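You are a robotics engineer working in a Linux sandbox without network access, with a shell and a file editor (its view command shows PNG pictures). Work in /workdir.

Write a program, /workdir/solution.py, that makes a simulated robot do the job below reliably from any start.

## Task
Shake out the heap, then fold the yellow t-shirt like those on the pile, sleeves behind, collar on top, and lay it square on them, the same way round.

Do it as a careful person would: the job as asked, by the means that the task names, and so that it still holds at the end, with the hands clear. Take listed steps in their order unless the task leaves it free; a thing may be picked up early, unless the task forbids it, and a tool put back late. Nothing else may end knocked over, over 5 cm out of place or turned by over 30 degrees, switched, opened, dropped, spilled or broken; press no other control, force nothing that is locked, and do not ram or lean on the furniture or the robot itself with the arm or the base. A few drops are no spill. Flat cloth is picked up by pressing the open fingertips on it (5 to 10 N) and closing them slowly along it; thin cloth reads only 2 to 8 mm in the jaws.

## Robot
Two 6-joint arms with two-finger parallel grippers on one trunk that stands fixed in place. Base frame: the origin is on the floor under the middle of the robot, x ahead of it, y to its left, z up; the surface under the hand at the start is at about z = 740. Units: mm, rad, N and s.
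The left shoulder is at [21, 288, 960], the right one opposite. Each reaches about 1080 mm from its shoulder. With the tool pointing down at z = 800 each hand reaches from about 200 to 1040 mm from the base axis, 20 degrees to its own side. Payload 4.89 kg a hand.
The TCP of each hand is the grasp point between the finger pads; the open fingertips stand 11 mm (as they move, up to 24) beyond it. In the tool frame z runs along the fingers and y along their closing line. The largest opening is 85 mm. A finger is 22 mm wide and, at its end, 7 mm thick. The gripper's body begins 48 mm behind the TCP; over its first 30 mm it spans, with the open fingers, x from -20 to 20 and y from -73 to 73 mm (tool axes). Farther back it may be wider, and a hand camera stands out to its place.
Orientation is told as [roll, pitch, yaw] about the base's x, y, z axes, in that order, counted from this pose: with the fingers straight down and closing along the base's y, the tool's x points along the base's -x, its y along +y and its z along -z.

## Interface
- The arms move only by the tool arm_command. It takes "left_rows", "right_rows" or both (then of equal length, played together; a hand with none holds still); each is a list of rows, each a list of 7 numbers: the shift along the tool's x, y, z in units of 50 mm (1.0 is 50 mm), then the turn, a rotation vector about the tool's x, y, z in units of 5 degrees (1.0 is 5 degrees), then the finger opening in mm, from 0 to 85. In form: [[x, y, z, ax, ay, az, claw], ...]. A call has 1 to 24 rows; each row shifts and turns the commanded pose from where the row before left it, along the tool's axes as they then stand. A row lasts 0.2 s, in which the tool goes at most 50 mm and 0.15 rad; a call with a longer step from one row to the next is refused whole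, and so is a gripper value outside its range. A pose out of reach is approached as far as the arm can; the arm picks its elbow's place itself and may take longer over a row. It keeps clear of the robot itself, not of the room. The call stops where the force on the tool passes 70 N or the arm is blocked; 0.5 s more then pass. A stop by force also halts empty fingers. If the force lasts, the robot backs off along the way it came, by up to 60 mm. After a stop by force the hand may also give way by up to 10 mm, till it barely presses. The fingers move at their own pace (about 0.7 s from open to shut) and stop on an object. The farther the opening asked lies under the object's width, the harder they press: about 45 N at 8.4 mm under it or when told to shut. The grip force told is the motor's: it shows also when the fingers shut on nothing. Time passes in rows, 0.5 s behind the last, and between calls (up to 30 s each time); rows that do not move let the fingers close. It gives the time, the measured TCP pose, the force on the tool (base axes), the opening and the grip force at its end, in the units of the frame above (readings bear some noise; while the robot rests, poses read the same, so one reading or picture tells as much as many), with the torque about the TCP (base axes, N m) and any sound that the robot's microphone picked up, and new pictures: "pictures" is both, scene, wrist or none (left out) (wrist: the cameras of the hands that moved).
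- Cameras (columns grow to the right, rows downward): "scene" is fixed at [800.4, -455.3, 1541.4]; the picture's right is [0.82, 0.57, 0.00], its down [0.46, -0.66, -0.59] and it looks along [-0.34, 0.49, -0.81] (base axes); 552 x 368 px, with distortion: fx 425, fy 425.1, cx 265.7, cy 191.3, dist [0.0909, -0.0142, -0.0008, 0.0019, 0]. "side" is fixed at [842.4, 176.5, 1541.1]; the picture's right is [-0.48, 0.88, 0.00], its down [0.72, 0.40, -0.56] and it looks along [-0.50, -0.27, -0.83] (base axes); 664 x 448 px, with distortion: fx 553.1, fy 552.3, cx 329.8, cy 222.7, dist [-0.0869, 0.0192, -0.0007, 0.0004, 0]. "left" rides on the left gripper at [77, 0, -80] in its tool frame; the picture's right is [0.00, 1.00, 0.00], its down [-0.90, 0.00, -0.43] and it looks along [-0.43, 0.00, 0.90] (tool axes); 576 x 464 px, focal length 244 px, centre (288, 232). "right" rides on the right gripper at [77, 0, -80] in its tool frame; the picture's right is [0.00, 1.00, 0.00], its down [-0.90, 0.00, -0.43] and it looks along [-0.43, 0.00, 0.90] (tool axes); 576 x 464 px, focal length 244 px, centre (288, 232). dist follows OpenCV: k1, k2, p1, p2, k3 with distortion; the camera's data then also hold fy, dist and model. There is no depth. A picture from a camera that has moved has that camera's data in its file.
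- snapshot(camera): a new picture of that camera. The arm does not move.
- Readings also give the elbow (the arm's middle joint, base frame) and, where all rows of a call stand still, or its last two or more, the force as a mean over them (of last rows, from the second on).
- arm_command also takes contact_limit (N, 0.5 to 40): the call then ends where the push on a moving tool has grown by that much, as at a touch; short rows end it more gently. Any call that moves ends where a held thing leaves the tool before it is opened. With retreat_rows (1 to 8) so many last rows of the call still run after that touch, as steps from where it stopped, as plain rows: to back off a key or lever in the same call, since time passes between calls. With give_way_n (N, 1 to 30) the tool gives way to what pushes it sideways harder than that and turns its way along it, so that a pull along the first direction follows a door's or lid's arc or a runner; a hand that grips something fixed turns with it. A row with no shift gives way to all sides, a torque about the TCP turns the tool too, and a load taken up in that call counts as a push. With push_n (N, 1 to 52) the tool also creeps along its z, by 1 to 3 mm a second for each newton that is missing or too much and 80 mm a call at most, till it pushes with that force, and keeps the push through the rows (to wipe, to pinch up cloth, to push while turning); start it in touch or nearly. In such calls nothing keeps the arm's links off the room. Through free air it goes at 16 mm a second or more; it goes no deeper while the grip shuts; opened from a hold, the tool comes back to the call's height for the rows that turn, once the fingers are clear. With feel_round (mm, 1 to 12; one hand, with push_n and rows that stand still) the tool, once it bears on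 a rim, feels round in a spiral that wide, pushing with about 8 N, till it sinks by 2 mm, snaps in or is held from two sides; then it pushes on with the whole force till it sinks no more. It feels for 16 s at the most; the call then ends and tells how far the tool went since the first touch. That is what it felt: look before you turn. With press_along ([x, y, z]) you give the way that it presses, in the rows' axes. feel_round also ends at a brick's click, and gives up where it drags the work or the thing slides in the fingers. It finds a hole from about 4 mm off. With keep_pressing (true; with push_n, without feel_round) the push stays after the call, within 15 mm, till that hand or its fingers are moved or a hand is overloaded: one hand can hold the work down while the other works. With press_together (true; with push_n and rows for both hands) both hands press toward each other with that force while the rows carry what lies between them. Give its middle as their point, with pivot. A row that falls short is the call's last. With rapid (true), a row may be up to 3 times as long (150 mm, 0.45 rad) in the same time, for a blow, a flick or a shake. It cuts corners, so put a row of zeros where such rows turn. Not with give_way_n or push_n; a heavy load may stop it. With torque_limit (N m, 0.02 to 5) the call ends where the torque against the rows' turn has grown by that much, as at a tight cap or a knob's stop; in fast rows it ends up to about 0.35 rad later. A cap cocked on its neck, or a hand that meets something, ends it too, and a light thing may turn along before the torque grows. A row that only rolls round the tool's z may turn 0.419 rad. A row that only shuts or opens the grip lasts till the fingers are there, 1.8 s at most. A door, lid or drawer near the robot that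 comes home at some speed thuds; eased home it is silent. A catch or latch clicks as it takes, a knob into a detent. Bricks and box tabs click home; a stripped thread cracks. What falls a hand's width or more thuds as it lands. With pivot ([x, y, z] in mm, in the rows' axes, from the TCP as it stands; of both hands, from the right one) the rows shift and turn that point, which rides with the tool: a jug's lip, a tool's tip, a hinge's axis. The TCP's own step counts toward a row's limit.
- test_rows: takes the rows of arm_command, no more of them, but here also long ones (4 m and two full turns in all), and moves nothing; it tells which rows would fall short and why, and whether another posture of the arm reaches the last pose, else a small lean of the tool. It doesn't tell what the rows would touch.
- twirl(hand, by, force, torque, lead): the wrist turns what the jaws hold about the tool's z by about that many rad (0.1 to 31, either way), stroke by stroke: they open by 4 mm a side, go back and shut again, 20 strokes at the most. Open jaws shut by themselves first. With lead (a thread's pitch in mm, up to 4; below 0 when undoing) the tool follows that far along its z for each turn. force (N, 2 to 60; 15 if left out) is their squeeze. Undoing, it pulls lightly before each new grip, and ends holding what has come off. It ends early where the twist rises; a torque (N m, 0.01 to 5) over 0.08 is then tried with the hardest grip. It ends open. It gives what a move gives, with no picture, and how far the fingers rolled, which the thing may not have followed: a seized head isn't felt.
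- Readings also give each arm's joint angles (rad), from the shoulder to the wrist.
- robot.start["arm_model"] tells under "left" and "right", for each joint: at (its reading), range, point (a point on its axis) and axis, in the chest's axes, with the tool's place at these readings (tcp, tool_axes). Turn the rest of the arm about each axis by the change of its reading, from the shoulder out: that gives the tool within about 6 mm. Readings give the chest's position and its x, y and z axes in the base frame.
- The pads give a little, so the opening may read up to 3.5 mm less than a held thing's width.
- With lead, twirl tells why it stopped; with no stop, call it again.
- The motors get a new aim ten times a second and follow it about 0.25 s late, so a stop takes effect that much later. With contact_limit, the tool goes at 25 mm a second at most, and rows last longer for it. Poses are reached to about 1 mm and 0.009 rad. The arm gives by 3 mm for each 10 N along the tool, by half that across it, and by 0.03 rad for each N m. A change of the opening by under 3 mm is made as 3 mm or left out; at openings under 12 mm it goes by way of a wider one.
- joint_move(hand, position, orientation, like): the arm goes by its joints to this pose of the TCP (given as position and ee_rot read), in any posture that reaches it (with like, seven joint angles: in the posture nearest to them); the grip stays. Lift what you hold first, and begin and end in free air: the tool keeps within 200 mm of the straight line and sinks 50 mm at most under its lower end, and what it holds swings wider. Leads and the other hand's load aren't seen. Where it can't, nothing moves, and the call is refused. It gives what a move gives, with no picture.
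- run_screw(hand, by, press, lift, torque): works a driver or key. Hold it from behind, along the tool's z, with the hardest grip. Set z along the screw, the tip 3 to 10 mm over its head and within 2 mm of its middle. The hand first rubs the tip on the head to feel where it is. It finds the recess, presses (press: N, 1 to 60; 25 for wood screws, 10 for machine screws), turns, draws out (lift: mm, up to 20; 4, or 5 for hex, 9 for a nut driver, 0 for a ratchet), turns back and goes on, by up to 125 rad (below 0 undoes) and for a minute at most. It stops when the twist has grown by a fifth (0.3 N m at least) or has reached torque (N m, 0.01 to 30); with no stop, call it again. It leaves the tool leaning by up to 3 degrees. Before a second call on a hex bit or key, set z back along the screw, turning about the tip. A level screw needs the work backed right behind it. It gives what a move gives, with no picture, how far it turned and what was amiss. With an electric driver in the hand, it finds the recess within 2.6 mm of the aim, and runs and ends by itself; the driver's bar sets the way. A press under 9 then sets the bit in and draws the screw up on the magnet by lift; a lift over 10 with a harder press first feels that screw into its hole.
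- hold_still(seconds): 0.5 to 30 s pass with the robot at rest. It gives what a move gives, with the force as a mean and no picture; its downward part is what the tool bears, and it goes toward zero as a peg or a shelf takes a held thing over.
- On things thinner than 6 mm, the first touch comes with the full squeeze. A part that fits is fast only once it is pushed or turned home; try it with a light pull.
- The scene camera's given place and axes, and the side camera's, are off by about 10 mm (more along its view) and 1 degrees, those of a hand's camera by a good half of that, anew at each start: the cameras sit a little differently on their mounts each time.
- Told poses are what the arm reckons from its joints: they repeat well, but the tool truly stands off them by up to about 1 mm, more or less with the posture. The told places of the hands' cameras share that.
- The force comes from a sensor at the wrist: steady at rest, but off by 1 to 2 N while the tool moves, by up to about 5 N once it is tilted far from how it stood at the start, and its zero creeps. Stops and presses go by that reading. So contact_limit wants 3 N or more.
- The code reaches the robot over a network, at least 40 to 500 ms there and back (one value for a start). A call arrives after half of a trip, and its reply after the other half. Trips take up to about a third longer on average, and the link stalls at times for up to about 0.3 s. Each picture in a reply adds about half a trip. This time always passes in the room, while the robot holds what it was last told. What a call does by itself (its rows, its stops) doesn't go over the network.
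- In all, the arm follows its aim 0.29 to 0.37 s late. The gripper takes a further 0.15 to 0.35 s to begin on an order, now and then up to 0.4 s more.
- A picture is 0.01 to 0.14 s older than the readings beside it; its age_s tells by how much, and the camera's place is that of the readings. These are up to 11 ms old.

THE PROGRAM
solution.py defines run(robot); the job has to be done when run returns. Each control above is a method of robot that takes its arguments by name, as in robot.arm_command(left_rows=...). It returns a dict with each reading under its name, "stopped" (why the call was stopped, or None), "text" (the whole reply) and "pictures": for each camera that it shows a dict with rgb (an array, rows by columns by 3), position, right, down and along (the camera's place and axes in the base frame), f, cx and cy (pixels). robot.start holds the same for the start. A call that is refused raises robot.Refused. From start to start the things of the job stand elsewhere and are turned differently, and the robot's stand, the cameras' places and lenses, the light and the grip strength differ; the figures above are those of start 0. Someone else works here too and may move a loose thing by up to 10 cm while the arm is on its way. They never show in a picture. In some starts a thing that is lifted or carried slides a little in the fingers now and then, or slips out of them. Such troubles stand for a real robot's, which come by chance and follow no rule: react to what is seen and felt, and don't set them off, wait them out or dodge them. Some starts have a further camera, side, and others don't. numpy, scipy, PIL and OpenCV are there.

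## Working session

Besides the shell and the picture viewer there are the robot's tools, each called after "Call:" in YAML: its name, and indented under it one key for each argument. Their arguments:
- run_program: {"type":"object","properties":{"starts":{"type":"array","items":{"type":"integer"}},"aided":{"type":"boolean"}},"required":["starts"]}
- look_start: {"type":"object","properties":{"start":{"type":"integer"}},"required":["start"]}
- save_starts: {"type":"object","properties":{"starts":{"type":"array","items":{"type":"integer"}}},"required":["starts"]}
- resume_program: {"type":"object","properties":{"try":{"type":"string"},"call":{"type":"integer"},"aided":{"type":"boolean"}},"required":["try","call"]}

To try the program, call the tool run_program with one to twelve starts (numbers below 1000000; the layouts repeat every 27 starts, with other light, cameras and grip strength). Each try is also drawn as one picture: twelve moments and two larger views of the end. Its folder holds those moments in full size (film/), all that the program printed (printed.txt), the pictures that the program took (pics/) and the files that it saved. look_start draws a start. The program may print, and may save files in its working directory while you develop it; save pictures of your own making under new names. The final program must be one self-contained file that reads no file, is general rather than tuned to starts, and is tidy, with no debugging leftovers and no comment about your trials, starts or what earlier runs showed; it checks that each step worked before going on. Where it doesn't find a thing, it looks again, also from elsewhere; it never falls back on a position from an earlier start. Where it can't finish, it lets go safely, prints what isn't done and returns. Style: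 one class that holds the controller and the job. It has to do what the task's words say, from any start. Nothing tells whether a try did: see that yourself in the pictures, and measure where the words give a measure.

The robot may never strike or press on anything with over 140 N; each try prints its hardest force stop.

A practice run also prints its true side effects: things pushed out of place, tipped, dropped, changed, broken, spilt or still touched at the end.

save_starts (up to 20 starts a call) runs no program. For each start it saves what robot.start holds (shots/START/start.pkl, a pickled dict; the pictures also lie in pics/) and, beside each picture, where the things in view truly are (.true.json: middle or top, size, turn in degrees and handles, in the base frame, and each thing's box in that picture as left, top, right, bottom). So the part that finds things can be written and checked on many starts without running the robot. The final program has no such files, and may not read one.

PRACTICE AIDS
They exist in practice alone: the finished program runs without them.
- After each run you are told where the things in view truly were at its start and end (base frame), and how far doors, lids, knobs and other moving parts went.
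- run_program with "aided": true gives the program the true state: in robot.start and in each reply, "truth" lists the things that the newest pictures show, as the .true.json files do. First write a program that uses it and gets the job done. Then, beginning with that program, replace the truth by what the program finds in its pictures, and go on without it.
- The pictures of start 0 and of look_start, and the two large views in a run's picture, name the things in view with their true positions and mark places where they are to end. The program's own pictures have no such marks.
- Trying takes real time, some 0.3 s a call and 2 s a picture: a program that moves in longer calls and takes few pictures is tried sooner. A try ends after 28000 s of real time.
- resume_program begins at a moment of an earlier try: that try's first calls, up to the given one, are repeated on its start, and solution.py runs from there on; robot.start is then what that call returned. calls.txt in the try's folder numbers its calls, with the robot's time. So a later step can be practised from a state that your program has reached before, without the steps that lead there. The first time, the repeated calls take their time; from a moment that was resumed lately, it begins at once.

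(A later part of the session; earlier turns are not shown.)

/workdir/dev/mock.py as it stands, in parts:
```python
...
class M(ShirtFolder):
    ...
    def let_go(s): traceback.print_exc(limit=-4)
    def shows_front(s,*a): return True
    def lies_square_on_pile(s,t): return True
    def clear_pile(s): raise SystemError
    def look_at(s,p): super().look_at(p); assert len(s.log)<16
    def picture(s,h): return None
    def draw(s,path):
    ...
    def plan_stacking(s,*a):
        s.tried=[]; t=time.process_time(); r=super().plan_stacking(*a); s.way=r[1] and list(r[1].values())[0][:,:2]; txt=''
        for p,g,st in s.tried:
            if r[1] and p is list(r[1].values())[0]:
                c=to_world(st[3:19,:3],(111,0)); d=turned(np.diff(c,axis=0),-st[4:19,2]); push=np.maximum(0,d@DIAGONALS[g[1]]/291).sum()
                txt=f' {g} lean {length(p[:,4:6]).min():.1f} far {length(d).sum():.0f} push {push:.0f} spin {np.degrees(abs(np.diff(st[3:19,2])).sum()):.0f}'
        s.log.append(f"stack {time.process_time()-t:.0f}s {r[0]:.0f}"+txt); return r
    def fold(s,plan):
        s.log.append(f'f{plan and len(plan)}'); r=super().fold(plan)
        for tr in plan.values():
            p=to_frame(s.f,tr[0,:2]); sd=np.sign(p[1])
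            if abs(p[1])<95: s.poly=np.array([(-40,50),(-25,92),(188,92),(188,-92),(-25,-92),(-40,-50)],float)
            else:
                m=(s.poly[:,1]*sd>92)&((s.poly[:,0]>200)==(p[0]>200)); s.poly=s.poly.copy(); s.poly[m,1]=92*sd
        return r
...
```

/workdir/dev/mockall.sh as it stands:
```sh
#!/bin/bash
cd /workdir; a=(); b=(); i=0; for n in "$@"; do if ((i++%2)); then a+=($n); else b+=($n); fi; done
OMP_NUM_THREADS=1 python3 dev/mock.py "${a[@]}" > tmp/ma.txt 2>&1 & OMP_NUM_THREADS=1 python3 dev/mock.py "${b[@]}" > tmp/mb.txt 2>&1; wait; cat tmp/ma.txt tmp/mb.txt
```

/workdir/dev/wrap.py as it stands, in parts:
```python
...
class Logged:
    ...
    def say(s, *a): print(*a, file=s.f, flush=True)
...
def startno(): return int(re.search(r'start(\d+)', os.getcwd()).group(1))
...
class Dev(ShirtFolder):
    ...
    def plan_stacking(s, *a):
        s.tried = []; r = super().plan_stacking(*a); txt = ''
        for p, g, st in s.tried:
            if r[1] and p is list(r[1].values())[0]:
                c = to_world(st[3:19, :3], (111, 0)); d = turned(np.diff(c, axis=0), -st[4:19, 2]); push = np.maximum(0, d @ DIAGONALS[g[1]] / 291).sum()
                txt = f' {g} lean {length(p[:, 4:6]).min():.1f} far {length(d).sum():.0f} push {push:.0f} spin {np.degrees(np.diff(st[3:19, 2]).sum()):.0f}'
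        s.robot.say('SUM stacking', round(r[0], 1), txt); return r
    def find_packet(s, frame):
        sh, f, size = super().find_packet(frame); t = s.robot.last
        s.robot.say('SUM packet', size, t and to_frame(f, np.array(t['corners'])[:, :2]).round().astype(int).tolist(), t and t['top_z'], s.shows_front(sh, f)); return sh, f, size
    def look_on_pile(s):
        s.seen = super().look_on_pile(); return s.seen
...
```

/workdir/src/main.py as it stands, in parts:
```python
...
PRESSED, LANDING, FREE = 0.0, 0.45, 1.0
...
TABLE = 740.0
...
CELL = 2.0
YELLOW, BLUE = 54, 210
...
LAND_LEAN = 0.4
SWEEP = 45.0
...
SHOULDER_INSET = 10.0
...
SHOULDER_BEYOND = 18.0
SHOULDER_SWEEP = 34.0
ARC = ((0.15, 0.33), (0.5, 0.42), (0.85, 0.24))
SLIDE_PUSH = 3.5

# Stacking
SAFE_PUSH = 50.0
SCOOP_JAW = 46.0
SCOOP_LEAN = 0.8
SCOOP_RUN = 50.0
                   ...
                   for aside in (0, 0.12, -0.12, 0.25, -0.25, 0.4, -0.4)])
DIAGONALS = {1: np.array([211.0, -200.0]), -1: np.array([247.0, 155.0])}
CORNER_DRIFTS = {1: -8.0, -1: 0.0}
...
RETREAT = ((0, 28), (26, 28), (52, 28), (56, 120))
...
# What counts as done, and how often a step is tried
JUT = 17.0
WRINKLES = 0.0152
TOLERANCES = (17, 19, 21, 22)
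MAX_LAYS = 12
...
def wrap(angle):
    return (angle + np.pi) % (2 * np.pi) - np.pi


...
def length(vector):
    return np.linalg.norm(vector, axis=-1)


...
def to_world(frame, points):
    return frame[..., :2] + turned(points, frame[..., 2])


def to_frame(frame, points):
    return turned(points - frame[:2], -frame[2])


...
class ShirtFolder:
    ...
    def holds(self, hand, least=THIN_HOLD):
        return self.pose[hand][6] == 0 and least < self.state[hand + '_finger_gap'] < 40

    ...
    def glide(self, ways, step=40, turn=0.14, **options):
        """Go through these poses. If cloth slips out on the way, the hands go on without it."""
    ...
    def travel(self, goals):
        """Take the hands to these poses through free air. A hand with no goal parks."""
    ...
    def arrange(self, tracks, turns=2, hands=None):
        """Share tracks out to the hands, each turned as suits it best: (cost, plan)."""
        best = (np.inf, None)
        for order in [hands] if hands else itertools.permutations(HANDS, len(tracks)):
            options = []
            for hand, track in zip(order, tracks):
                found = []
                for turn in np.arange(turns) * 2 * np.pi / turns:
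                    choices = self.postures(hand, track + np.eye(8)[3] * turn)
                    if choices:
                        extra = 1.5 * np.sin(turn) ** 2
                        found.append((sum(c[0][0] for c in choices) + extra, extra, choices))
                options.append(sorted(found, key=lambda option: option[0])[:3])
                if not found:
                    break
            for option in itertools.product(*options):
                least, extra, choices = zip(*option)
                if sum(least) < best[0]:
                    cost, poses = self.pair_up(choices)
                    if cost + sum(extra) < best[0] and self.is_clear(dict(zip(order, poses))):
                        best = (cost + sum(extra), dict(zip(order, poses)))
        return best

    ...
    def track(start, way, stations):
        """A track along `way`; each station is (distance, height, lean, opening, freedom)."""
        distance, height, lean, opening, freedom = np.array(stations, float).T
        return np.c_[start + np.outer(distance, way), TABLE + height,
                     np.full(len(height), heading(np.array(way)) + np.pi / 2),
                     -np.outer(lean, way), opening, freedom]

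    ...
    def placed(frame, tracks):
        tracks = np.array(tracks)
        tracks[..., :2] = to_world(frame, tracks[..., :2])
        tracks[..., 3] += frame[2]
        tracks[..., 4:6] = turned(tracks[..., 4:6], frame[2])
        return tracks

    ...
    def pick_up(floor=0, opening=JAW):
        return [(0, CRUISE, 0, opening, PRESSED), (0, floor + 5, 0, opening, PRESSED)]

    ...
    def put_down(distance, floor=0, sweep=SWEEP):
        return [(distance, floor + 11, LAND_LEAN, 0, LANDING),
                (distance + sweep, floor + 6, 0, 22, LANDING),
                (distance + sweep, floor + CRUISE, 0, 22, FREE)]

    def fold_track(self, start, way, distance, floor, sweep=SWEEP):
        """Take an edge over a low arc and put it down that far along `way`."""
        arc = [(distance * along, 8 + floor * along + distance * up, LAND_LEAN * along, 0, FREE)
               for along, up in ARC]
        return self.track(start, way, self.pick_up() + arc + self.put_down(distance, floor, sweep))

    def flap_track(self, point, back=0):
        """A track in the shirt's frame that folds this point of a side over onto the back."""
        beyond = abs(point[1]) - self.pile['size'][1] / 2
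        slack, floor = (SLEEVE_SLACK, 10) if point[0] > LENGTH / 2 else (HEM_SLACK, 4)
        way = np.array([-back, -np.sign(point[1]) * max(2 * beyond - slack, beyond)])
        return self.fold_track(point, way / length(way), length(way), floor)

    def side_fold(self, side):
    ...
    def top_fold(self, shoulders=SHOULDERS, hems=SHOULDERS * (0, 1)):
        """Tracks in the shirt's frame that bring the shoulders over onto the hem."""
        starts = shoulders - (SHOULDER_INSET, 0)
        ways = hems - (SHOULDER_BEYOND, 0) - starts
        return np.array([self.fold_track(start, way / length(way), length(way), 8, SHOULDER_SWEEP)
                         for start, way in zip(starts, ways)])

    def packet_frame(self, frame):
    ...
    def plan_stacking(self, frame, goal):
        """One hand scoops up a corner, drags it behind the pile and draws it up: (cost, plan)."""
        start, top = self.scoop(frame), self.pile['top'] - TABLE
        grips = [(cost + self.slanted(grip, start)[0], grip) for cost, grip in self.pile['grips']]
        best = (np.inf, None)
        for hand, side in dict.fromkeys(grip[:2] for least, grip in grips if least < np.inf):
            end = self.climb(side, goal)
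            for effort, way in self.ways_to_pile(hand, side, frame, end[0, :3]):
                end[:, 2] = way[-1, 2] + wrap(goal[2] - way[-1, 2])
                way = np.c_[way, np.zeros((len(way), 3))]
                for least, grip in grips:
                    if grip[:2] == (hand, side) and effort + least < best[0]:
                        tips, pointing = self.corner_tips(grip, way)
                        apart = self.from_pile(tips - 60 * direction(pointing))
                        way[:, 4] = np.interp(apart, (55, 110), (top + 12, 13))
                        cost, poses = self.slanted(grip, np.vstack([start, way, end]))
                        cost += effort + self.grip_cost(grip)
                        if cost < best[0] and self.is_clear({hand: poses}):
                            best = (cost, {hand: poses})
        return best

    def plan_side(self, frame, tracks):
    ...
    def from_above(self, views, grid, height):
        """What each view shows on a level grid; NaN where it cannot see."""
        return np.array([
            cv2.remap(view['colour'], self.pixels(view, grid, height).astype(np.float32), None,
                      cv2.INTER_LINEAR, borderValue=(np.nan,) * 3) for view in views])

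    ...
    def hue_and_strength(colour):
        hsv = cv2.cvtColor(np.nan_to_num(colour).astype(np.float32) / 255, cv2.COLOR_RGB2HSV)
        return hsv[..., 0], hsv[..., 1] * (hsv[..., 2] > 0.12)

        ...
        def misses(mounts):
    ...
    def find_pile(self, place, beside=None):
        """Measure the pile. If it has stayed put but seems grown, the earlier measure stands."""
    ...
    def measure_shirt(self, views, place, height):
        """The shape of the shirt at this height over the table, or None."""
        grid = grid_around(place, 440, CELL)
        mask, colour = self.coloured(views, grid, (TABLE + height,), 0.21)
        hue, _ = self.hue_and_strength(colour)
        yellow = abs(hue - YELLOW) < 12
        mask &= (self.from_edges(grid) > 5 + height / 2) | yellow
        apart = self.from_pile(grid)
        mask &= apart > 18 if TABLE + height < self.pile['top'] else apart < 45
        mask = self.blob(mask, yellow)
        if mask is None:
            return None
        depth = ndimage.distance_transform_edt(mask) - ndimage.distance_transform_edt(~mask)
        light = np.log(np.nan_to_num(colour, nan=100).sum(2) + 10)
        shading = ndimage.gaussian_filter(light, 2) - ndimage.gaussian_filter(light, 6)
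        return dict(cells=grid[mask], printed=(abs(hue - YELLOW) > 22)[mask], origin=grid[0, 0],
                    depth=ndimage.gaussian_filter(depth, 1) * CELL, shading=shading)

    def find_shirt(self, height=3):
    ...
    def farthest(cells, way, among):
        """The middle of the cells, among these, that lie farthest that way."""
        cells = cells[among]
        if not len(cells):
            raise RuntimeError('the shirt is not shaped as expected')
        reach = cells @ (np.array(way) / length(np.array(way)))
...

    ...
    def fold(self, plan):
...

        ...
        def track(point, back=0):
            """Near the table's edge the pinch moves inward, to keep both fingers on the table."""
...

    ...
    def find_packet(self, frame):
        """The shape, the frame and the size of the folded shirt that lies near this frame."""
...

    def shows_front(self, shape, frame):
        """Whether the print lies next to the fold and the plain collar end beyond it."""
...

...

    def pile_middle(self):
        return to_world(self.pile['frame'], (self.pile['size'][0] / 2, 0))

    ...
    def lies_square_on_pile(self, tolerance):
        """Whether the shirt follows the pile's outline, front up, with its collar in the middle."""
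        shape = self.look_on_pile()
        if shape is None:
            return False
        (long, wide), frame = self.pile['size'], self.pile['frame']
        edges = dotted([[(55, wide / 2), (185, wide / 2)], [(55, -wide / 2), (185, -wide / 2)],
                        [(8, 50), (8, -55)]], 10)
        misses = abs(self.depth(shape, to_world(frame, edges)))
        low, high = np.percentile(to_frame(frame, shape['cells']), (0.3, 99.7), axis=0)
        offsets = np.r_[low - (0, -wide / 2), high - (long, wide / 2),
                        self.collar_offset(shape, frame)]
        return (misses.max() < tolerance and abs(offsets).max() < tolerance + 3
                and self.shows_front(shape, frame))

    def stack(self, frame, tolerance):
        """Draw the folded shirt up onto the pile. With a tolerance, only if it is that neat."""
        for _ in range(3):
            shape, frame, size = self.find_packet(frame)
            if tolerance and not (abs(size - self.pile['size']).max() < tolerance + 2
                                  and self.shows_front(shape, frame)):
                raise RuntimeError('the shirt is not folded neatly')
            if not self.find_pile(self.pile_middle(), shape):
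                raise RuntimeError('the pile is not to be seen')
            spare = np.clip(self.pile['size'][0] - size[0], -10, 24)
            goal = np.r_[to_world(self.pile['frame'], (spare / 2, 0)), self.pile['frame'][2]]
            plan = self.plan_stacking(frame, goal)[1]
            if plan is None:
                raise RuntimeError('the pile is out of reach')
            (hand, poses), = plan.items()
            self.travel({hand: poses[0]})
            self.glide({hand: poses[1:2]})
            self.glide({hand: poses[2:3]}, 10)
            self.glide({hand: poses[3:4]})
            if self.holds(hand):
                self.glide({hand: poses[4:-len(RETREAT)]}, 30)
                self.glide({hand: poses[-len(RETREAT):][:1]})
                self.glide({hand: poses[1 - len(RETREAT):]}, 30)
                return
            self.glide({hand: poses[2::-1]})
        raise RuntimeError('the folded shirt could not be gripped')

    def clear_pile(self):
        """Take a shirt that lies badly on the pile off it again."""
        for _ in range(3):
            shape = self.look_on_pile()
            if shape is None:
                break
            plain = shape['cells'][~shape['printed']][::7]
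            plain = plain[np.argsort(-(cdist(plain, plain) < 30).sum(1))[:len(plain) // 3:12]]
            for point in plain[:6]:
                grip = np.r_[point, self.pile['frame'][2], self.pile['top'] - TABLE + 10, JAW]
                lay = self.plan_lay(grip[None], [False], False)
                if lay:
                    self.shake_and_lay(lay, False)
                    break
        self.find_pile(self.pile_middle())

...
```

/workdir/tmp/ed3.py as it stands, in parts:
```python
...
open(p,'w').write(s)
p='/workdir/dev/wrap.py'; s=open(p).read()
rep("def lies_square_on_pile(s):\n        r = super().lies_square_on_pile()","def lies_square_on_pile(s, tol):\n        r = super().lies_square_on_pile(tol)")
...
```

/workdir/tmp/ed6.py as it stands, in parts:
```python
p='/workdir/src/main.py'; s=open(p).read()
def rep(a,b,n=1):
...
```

```bash
cd /workdir; python3 - <<'E'
p='src/main.py'
s=open(p).read()
def rep(a,b):
    global s
    assert s.count(a)==1,(s.count(a),a)
    s=s.replace(a,b)
rep("""ARC = ((0.15, 0.33), (0.5, 0.42), (0.85, 0.24))
""","""SIDE_ARC = ((0.15, 0.33), (0.5, 0.42), (0.85, 0.24))
TOP_ARC = ((0.2, 0.28), (0.5, 0.42), (0.85, 0.24))
""")
rep("""SAFE_PUSH = 50.0
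""","""SAFE_PUSH = 50.0
TRAIL = 10.0
""")
rep("""-1: np.array([247.0, 155.0])}""","""-1: np.array([250.0, 150.0])}""")
rep("""JUT = 17.0
""","""JUT = 17.0
SHEAR = 11.0
""")
rep('''    def fold_track(self, start, way, distance, floor, sweep=SWEEP):
        """Take an edge over a low arc and put it down that far along `way`."""
        arc = [(distance * along, 8 + floor * along + distance * up, LAND_LEAN * along, 0, FREE)
               for along, up in ARC]
        return self.track(start, way, self.pick_up() + arc + self.put_down(distance, floor, sweep))
''','''    def fold_track(self, start, way, floor, arc=SIDE_ARC, sweep=SWEEP):
        """Take an edge over a low arc and put it down at the end of `way`."""
        far = length(way)
        over = [(far * along, 8 + floor * along + far * up, LAND_LEAN * along, 0, FREE)
                for along, up in arc]
        stations = self.pick_up() + over + self.put_down(far, floor, sweep)
        return self.track(start, way / far, stations)
''')
rep("""        return self.fold_track(point, way / length(way), length(way), floor)
""","""        return self.fold_track(point, way, floor)
""")
rep("""        ways = hems - (SHOULDER_BEYOND, 0) - starts
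        return np.array([self.fold_track(start, way / length(way), length(way), 8, SHOULDER_SWEEP)
                         for start, way in zip(starts, ways)])
""","""        ways = hems - (SHOULDER_BEYOND, TRAIL) - starts
        return np.array([self.fold_track(start, way, 8, TOP_ARC, SHOULDER_SWEEP)
                         for start, way in zip(starts, ways)])

    def top_shift(self, shoulders, shift):
        \"\"\"Tracks in the fold's frame that lift the top layer and lay it this far to the left.\"\"\"
        over = [(-40, 80, 0, 0, FREE), (-110, 150, 0.2, 0, FREE), (-75, 115, 0.3, 0, FREE)]
        stations = self.pick_up() + over + self.put_down(-12, 8, SHOULDER_SWEEP)
        tracks = np.array([self.track(shoulder - (SHOULDER_INSET, 0), (1, 0), stations)
                           for shoulder in shoulders])
        tracks[:, 3:, 1] += shift
        return tracks
""")
rep('''        """One hand scoops up a corner, drags it behind the pile and draws it up: (cost, plan)."""''',
'''        """One hand scoops up a corner, drags it behind the pile and draws it up: (side, plan)."""''')
rep("""        best = (np.inf, None)
        for hand, side in dict.fromkeys(""","""        best = (np.inf, None, None)
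        for hand, side in dict.fromkeys(""")
rep("""                            best = (cost, {hand: poses})
        return best
""","""                            best = (cost, side, {hand: poses})
        return best[1:]
""")
rep("""                    depth=ndimage.gaussian_filter(depth, 1) * CELL, shading=shading)
""","""                    depth=ndimage.gaussian_filter(depth, 1) * CELL, shading=shading, views=views)
""")
rep('''    def pile_middle(self):
''','''    def fringes(self, shape, frame, floor):
        """How wide plain cloth shows beside the printed top layer, and how far out it reaches.

        Each is told for the left and the right, as seen from that side.
        """
        along, across, found = np.arange(30, 240, CELL), np.arange(55, 140), []
        for side in (1, -1):
            grid = to_world(frame, np.stack(np.meshgrid(along, side * across, indexing='ij'), -1))
            view = max(shape['views'], key=lambda v: side * to_frame(frame, v['position'][:2])[1])
            hue, strength = self.hue_and_strength(self.from_above([view], grid, floor + 13)[0])
            plain = (abs(hue - YELLOW) < 12) & (strength > 0.21)
            plain = ndimage.binary_opening(plain, np.ones((4, 3)))
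            found.append((np.percentile(plain[along < 116].sum(1), 85), (plain * across).max()))
        return np.transpose(found)

    def pile_middle(self):
''')
rep('''        offsets = np.r_[low - (0, -wide / 2), high - (long, wide / 2),
                        self.collar_offset(shape, frame)]
        return (misses.max() < tolerance and abs(offsets).max() < tolerance + 3
                and self.shows_front(shape, frame))
''','''        widths, reaches = self.fringes(shape, frame, self.pile['top'])
        offsets = np.r_[low - (0, -wide / 2), high - (long, wide / 2), reaches - wide / 2 - 2,
                        self.collar_offset(shape, frame)]
        return (misses.max() < tolerance and abs(offsets).max() < tolerance + 3
                and widths.max() < tolerance - 3 and self.shows_front(shape, frame))

    def shift_top(self, shape, frame, shift):
        """Lay the folded shirt's top layer this far to the left. Tells whether it is in reach."""
        cells = to_frame(frame, shape['cells'])
        shoulders = [(self.farthest(cells, (1, 0), abs(cells[:, 1] - across) < 6)[0], across)
                     for across in self.collar_offset(shape, frame) + np.array([70, -70])]
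        plan = self.arrange(self.placed(frame, self.top_shift(np.array(shoulders), shift)))[1]
        if plan:
            self.fold(plan)
        return plan is not None

    def draw_onto_pile(self, plan):
        """Scoop up the corner and draw the shirt onto the pile. Tells whether it was gripped."""
        (hand, poses), = plan.items()
        self.travel({hand: poses[0]})
        self.glide({hand: poses[1:2]})
        self.glide({hand: poses[2:3]}, 10)
        self.glide({hand: poses[3:4]})
        if not self.holds(hand):
            self.glide({hand: poses[2::-1]})
            return False
        self.glide({hand: poses[4:-len(RETREAT)]}, 30)
        self.glide({hand: poses[-len(RETREAT):][:1]})
        self.glide({hand: poses[1 - len(RETREAT):]}, 30)
        return True
''')
a=s.index('    def stack(self, frame, tolerance):'); b=s.index('    def clear_pile(self):')
s=s[:a]+'''    def stack(self, frame, tolerance):
        """Put the folded shirt on the pile. With a tolerance, only if it is that neat.

        The lower layers trail away from the held corner, so the top layer has to lie a bit ahead.
        """
        for tries in range(5):
            shape, frame, size = self.find_packet(frame)
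            if tolerance and not (abs(size - self.pile['size']).max() < tolerance + 8
                                  and self.shows_front(shape, frame)):
                raise RuntimeError('the shirt is not folded like those on the pile')
            if not self.find_pile(self.pile_middle(), shape):
                raise RuntimeError('the pile is not to be seen')
            spare = np.clip(self.pile['size'][0] - size[0], -10, 24)
            goal = np.r_[to_world(self.pile['frame'], (spare / 2, 0)), self.pile['frame'][2]]
            side, plan = self.plan_stacking(frame, goal)
            if plan is None:
                raise RuntimeError('the pile is out of reach')
            left, right = self.fringes(shape, frame, TABLE)[0]
            shear = left - right - side * TRAIL
            if (tries < 2 and abs(shear) > SHEAR
                    and self.shift_top(shape, frame, np.clip(1.2 * shear, -28, 28))):
                continue
            if tolerance and (max(left, right) > tolerance + 3
                              or abs(size - self.pile['size']).max() > tolerance + 2):
                raise RuntimeError('the shirt is not folded neatly')
            if self.draw_onto_pile(plan):
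                return
        raise RuntimeError('the folded shirt could not be gripped')

'''+s[b:]
open(p,'w').write(s)

p='dev/wrap.py'
s=open(p).read()
rep("""s.robot.say('SUM stacking', round(r[0], 1), txt)""","""s.robot.say('SUM stacking', r[0], txt)""")
rep("""    def look_on_pile(s):""","""    def fringes(s, sh, f, floor):
        r = super().fringes(sh, f, floor); s.robot.say('SUM fringes', floor, r.ravel(), 'collar', s.collar_offset(sh, f), 'frame', f * (1, 1, 57.3), 'pkl', s.k); return r
    def shift_top(s, sh, f, shift):
        r = super().shift_top(sh, f, shift); s.robot.say('SUM shift', round(shift), r); return r
    def strip_ends(s, sh, f):
        s.strip = f; return super().strip_ends(sh, f)
    def look_on_pile(s):""")
rep("""        sh, f, size = super().find_packet(frame); t = s.robot.last
""","""        sh, f, size = super().find_packet(frame); t = s.robot.last
        if t: s.robot.say('SUM hem in strip frame', to_frame(s.strip, np.array(t['own_corners'])[:2, :2]).round().ravel())
""")
rep("""        s.strip = f; return""","""        s.strip = f; t = s.robot.last
        if t: s.robot.say('SUM strip hem', to_frame(f, np.array(t['own_corners'])[:2, :2]).round().ravel())
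        return""")
open(p,'w').write(s)

p='dev/mock.py'
s=open(p).read()
rep("""    def shows_front(s,*a): return True
""","""    def shows_front(s,*a): return True
    def collar_offset(s,*a): return 0
    def fringes(s,*a): s.folds+=1; return np.array([[12*(s.folds==1),0],[95,95]])
    def shift_top(s,*a): r=super().shift_top(*a); s.log.append(f'shift {r}'); return r
""")
rep("""{r[0]:.0f}"+txt)""","""{r[0]}"+txt)""")
rep("len(s.log)<16","len(s.log)<20")
rep("if abs(p[1])<95: s.poly","if abs(p[1])<98: s.poly")
open(p,'w').write(s)
E
awk 'length>100{print FILENAME": "FNR}' src/main.py; grep -n "ARC" src/main.py; time dev/mockall.sh 0 5 4 9
```

```text
86:SIDE_ARC = ((0.15, 0.33), (0.5, 0.42), (0.85, 0.24))
87:TOP_ARC = ((0.2, 0.28), (0.5, 0.42), (0.85, 0.24))
554:    def fold_track(self, start, way, floor, arc=SIDE_ARC, sweep=SWEEP):
576:        return np.array([self.fold_track(start, way, 8, TOP_ARC, SHOULDER_SWEEP)
5 True sim 232 low 2 2c 3s 11 (510,-225,50) | 2c 5s 11 (760,25,220) | 2H 12s 15 (760,-250,120) | f2 | f2 | f2 | stack 0s -1 ('right', -1, 0.6, -1) lean 0.7 far 305 push 25 spin 121 | shift False
5 False sim 213 low 0 2c 3s 11 (510,-225,50) | 2H 7s 16 (735,100,240) | f2 | f2 | f2 | stack 0s -1 ('right', -1, 0.6, -1) lean 0.7 far 216 push 0 spin 6 | f2 | shift True | stack 0s -1 ('right', -1, 0.6, -1) lean 0.7 far 216 push 0 spin 10
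9 True sim 289 low 2 2c 2s 12 (685,400,170) | 2c 2s 11 (360,425,350) | 2H 12s 23 (760,350,170) | f2 | f1 | f1 | slide 4s 10 (740,255,159) | f2 | stack 0s -1 ('left', -1, -0.9, 1) lean 0.8 far 588 push 0 spin 130 | f2 | shift True | stack 0s -1 ('left', -1, -0.9, 1) lean 0.7 far 432 push 29 spin 156
9 False sim 255 low 3 2c 3s 12 (685,400,170) | 2H 13s 29 (335,400,0) | f2 | f1 | f1 | slide 5s 12 (357,337,-12) | f2 | stack 0s -1 ('left', -1, -0.6, -1) lean 0.7 far 394 push 0 spin 70 | f2 | shift True | stack 0s -1 ('left', -1, -0.6, -1) lean 0.7 far 390 push 0 spin 71
0 True sim 222 low -5 2c 8s 1 (510,25,270) | 2H 7s 5 (410,-175,0) | f2 | f2 | f2 | stack 0s -1 ('right', -1, 1.5, -1) lean 0.6 far 339 push 0 spin 193 | f2 | shift True | stack 0s -1 ('right', -1, 1.5, -1) lean 0.6 far 330 push 0 spin 194
0 False sim 254 low -5 2c 8s 1 (510,25,270) | 2c 4s 3 (485,-350,70) | 2H 11s 6 (410,-175,0) | f2 | f2 | f2 | stack 0s -1 ('right', -1, 1.5, -1) lean 0.6 far 355 push 1 spin 198 | f2 | shift True | stack 0s -1 ('right', -1, 1.5, -1) lean 0.6 far 349 push 1 spin 198
4 True sim 244 low 2 2c 4s 14 (610,-250,40) | 2c 2s 15 (835,-25,220) | 2H 7s 43 (785,-300,100) | f2 | f2 | slide 4s 14 (688,-323,84) | f2 | stack 0s -1 ('right', -1, 0.3, 1) lean 0.8 far 513 push 50 spin 130 | shift False
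4 False sim 198 low 9 2c 4s 14 (610,-250,40) | 2H 8s 29 (910,0,220) | f2 | f1 | f1 | f2 | stack 0s -1 ('right', -1, 0.3, -1) lean 0.8 far 279 push 9 spin 16 | shift False
real	1m39.149s
user	3m6.392s
sys	0m0.670s
```

```bash
cd /workdir; cat > dev/v18.py <<'E'

def variant(cls):
    g = globals(); n = startno()
    g['MAX_LAYS'] = 4
    g['TOLERANCES'] = (17,)
    if n % 2: g['TOP_ARC'] = ((0.23, 0.24), (0.5, 0.38), (0.85, 0.24))
    g['SHEAR'] = 7.0
    return cls
E
cat src/main.py dev/wrap.py dev/v18.py > solution.py; python3 -c "import ast;ast.parse(open('solution.py').read())"
```

```text
(no output)
```

Call:
run_program:
  starts: [594,595,596,597,598,599,600,601,602,603,604,605]
  aided: true

```text
start 594: the program ran to its end; ended at 436 s after 168 calls; force stops 0; side effects: none; picture: runs/047_start594/film.png
truly, at the start (base frame, mm): yellow tie-dyed t-shirt middle [654.0, -61.0, 774.0], its own corners (two of the hem, then the upper outer ends) [[732.0, -81.0, 742.0], [661.0, -67.0, 741.0], [642.0, 48.0, 741.0], [680.0, -151.0, 741.0]], the middle of its top edge [580.0, -9.0, 748.0], 20% lying open; folded blue t-shirt middle [402.0, -517.0, 771.0], turned -105.0 degrees; folded pink t-shirt middle [407.0, -520.0, 750.0], turned -106.0 degrees
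truly, at the end (base frame, mm): yellow tie-dyed t-shirt middle [395.0, -511.0, 796.0], its own corners (two of the hem, then the upper outer ends) [[472.0, -505.0, 789.0], [440.0, -596.0, 789.0], [424.0, -562.0, 787.0], [405.0, -425.0, 792.0]], the middle of its top edge [513.0, -558.0, 777.0], 32% lying open; folded blue t-shirt middle [402.0, -517.0, 771.0], turned -105.0 degrees; folded pink t-shirt middle [407.0, -520.0, 750.0], turned -106.0 degrees
The shirt is not folded and stacked: the shirt does not lie square on the pile

start 595: the program ran to its end; ended at 363 s after 166 calls; force stops 0; side effects: none; picture: runs/047_start595/film.png
truly, at the start (base frame, mm): yellow tie-dyed t-shirt middle [622.0, -39.0, 774.0], its own corners (two of the hem, then the upper outer ends) [[698.0, -13.0, 742.0], [631.0, -40.0, 741.0], [553.0, 46.0, 741.0], [692.0, -101.0, 741.0]], the middle of its top edge [531.0, -35.0, 748.0], 20% lying open
truly, at the end (base frame, mm): yellow tie-dyed t-shirt middle [492.0, -582.0, 794.0], its own corners (two of the hem, then the upper outer ends) [[572.0, -582.0, 791.0], [555.0, -630.0, 792.0], [515.0, -642.0, 797.0], [539.0, -543.0, 795.0]], the middle of its top edge [604.0, -599.0, 777.0], 30% lying open; folded blue t-shirt middle [487.0, -577.0, 771.0], turned -95.0 degrees; folded pink t-shirt middle [494.0, -581.0, 750.0], turned -96.0 degrees

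start 596: the program ran to its end; ended at 487 s after 219 calls; force stops 0; side effects: none; picture: runs/047_start596/film.png
truly, at the start (base frame, mm): yellow tie-dyed t-shirt middle [561.0, 484.0, 774.0], its own corners (two of the hem, then the upper outer ends) [[552.0, 564.0, 742.0], [564.0, 492.0, 741.0], [464.0, 434.0, 741.0], [636.0, 539.0, 741.0]], the middle of its top edge [538.0, 396.0, 748.0], 20% lying open
truly, at the end (base frame, mm): yellow tie-dyed t-shirt middle [991.0, 343.0, 803.0], its own corners (two of the hem, then the upper outer ends) [[1003.0, 419.0, 799.0], [1009.0, 376.0, 807.0], [1004.0, 377.0, 824.0], [940.0, 427.0, 782.0]], the middle of its top edge [1004.0, 438.0, 781.0], 20% lying open
The shirt is not folded and stacked: the shirt does not lie square on the pile

start 597: the program ran to its end; ended at 384 s after 143 calls; force stops 0; side effects: none; picture: runs/047_start597/film.png
truly, at the start (base frame, mm): yellow tie-dyed t-shirt middle [786.0, 0.0, 774.0], its own corners (two of the hem, then the upper outer ends) [[866.0, 12.0, 742.0], [795.0, -3.0, 741.0], [733.0, 96.0, 741.0], [844.0, -73.0, 741.0]], the middle of its top edge [698.0, 20.0, 748.0], 20% lying open; folded blue t-shirt middle [563.0, -549.0, 771.0], turned -105.0 degrees; folded pink t-shirt middle [569.0, -553.0, 750.0], turned -106.0 degrees
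truly, at the end (base frame, mm): yellow tie-dyed t-shirt middle [550.0, -543.0, 795.0], its own corners (two of the hem, then the upper outer ends) [[609.0, -516.0, 798.0], [587.0, -574.0, 794.0], [547.0, -595.0, 796.0], [615.0, -471.0, 796.0]], the middle of its top edge [676.0, -584.0, 777.0], 32% lying open; folded blue t-shirt middle [563.0, -549.0, 771.0], turned -105.0 degrees; folded pink t-shirt middle [569.0, -553.0, 750.0], turned -106.0 degrees

start 598: the program ran to its end; ended at 378 s after 169 calls; force stops 0; side effects: none; picture: runs/047_start598/film.png
truly, at the start (base frame, mm): yellow tie-dyed t-shirt middle [709.0, 17.0, 774.0], its own corners (two of the hem, then the upper outer ends) [[762.0, 77.0, 742.0], [718.0, 20.0, 741.0], [607.0, 55.0, 741.0], [801.0, -2.0, 741.0]], the middle of its top edge [629.0, -25.0, 748.0], 20% lying open
truly, at the end (base frame, mm): yellow tie-dyed t-shirt middle [958.0, -423.0, 793.0], its own corners (two of the hem, then the upper outer ends) [[974.0, -363.0, 790.0], [1019.0, -436.0, 790.0], [1046.0, -442.0, 784.0], [954.0, -322.0, 785.0]], the middle of its top edge [1068.0, -355.0, 767.0], 32% lying open
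The shirt is not folded and stacked: the shirt does not lie square on the pile

start 599: the program ran to its end; ended at 349 s after 145 calls; force stops 0; side effects: none; picture: runs/047_start599/film.png
truly, at the start (base frame, mm): yellow tie-dyed t-shirt middle [646.0, 0.0, 774.0], its own corners (two of the hem, then the upper outer ends) [[704.0, 55.0, 742.0], [655.0, 2.0, 741.0], [548.0, 46.0, 741.0], [736.0, -26.0, 741.0]], the middle of its top edge [563.0, -36.0, 748.0], 20% lying open; folded blue t-shirt middle [858.0, -424.0, 771.0], turned -29.0 degrees; folded pink t-shirt middle [858.0, -414.0, 750.0], turned -30.0 degrees
truly, at the end (base frame, mm): yellow tie-dyed t-shirt middle [841.0, -440.0, 794.0], its own corners (two of the hem, then the upper outer ends) [[828.0, -329.0, 792.0], [911.0, -383.0, 790.0], [904.0, -441.0, 796.0], [746.0, -450.0, 794.0]], the middle of its top edge [886.0, -327.0, 783.0], 31% lying open
The shirt is not folded and stacked: the shirt does not lie square on the pile

start 600: the program ran to its end; ended at 355 s after 150 calls; force stops 0; side effects: none; picture: runs/047_start600/film.png
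truly, at the start (base frame, mm): yellow tie-dyed t-shirt middle [767.0, 39.0, 774.0], its own corners (two of the hem, then the upper outer ends) [[811.0, 106.0, 742.0], [774.0, 43.0, 741.0], [660.0, 64.0, 741.0], [860.0, 33.0, 741.0]], the middle of its top edge [692.0, -13.0, 748.0], 20% lying open
truly, at the end (base frame, mm): yellow tie-dyed t-shirt middle [930.0, -464.0, 793.0], its own corners (two of the hem, then the upper outer ends) [[977.0, -388.0, 791.0], [1019.0, -456.0, 796.0], [953.0, -531.0, 797.0], [891.0, -383.0, 781.0]], the middle of its top edge [993.0, -378.0, 771.0], 31% lying open
The shirt is not folded and stacked: the shirt does not lie square on the pile

start 601: the program ran to its end; ended at 308 s after 150 calls; force stops 0; side effects: none; picture: runs/047_start601/film.png
truly, at the start (base frame, mm): yellow tie-dyed t-shirt middle [691.0, 26.0, 774.0], its own corners (two of the hem, then the upper outer ends) [[771.0, 35.0, 742.0], [699.0, 23.0, 741.0], [641.0, 123.0, 741.0], [747.0, -49.0, 741.0]], the middle of its top edge [603.0, 49.0, 748.0], 20% lying open; folded blue t-shirt middle [473.0, -422.0, 771.0], turned -82.0 degrees; folded pink t-shirt middle [481.0, -415.0, 750.0], turned -83.0 degrees
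truly, at the end (base frame, mm): yellow tie-dyed t-shirt middle [474.0, -420.0, 795.0], its own corners (two of the hem, then the upper outer ends) [[545.0, -386.0, 791.0], [535.0, -449.0, 796.0], [492.0, -503.0, 792.0], [519.0, -344.0, 789.0]], the middle of its top edge [594.0, -409.0, 772.0], 32% lying open; folded blue t-shirt middle [473.0, -422.0, 771.0], turned -82.0 degrees; folded pink t-shirt middle [481.0, -415.0, 750.0], turned -83.0 degrees
The shirt is not folded and stacked: the shirt does not lie square on the pile

start 602: the program ran to its end; ended at 380 s after 181 calls; force stops 0; side effects: none; picture: runs/047_start602/film.png
truly, at the start (base frame, mm): yellow tie-dyed t-shirt middle [692.0, 108.0, 774.0], its own corners (two of the hem, then the upper outer ends) [[714.0, 185.0, 742.0], [698.0, 115.0, 741.0], [583.0, 98.0, 741.0], [783.0, 132.0, 741.0]], the middle of its top edge [638.0, 35.0, 748.0], 20% lying open
truly, at the end (base frame, mm): yellow tie-dyed t-shirt middle [823.0, -354.0, 794.0], its own corners (two of the hem, then the upper outer ends) [[827.0, -272.0, 791.0], [900.0, -314.0, 791.0], [902.0, -367.0, 799.0], [799.0, -308.0, 793.0]], the middle of its top edge [863.0, -247.0, 772.0], 30% lying open
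The shirt is not folded and stacked: the shirt does not lie square on the pile

start 603: the program ran to its end; ended at 385 s after 175 calls; force stops 0; side effects: none; picture: runs/047_start603/film.png
truly, at the start (base frame, mm): yellow tie-dyed t-shirt middle [484.0, 485.0, 774.0], its own corners (two of the hem, then the upper outer ends) [[493.0, 565.0, 742.0], [489.0, 492.0, 741.0], [378.0, 458.0, 741.0], [570.0, 523.0, 741.0]], the middle of its top edge [443.0, 404.0, 748.0], 20% lying open
truly, at the end (base frame, mm): yellow tie-dyed t-shirt middle [965.0, 316.0, 796.0], its own corners (two of the hem, then the upper outer ends) [[901.0, 421.0, 793.0], [974.0, 403.0, 797.0], [1053.0, 293.0, 793.0], [942.0, 362.0, 789.0]], the middle of its top edge [968.0, 418.0, 796.0], 27% lying open
The shirt is not folded and stacked: the shirt does not lie square on the pile

start 604: the program ran to its end; ended at 380 s after 179 calls; force stops 0; side effects: none; picture: runs/047_start604/film.png
truly, at the start (base frame, mm): yellow tie-dyed t-shirt middle [705.0, 51.0, 774.0], its own corners (two of the hem, then the upper outer ends) [[777.0, 86.0, 742.0], [714.0, 51.0, 741.0], [626.0, 126.0, 741.0], [782.0, -1.0, 741.0]], the middle of its top edge [614.0, 43.0, 748.0], 20% lying open
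truly, at the end (base frame, mm): yellow tie-dyed t-shirt middle [923.0, -402.0, 796.0], its own corners (two of the hem, then the upper outer ends) [[946.0, -330.0, 789.0], [996.0, -403.0, 791.0], [951.0, -458.0, 800.0], [944.0, -296.0, 791.0]], the middle of its top edge [1025.0, -337.0, 771.0], 31% lying open
The shirt is not folded and stacked: the shirt does not lie square on the pile

start 605: the program ran to its end; ended at 345 s after 170 calls; force stops 0; side effects: none; picture: runs/047_start605/film.png
truly, at the start (base frame, mm): yellow tie-dyed t-shirt middle [636.0, 49.0, 774.0], its own corners (two of the hem, then the upper outer ends) [[690.0, 109.0, 742.0], [644.0, 52.0, 741.0], [534.0, 89.0, 741.0], [727.0, 30.0, 741.0]], the middle of its top edge [555.0, 8.0, 748.0], 20% lying open
truly, at the end (base frame, mm): yellow tie-dyed t-shirt middle [871.0, -423.0, 795.0], its own corners (two of the hem, then the upper outer ends) [[891.0, -350.0, 790.0], [935.0, -405.0, 791.0], [924.0, -426.0, 800.0], [839.0, -339.0, 802.0]], the middle of its top edge [937.0, -328.0, 771.0], 32% lying open
The shirt is not folded and stacked: the shirt does not lie square on the pile
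```

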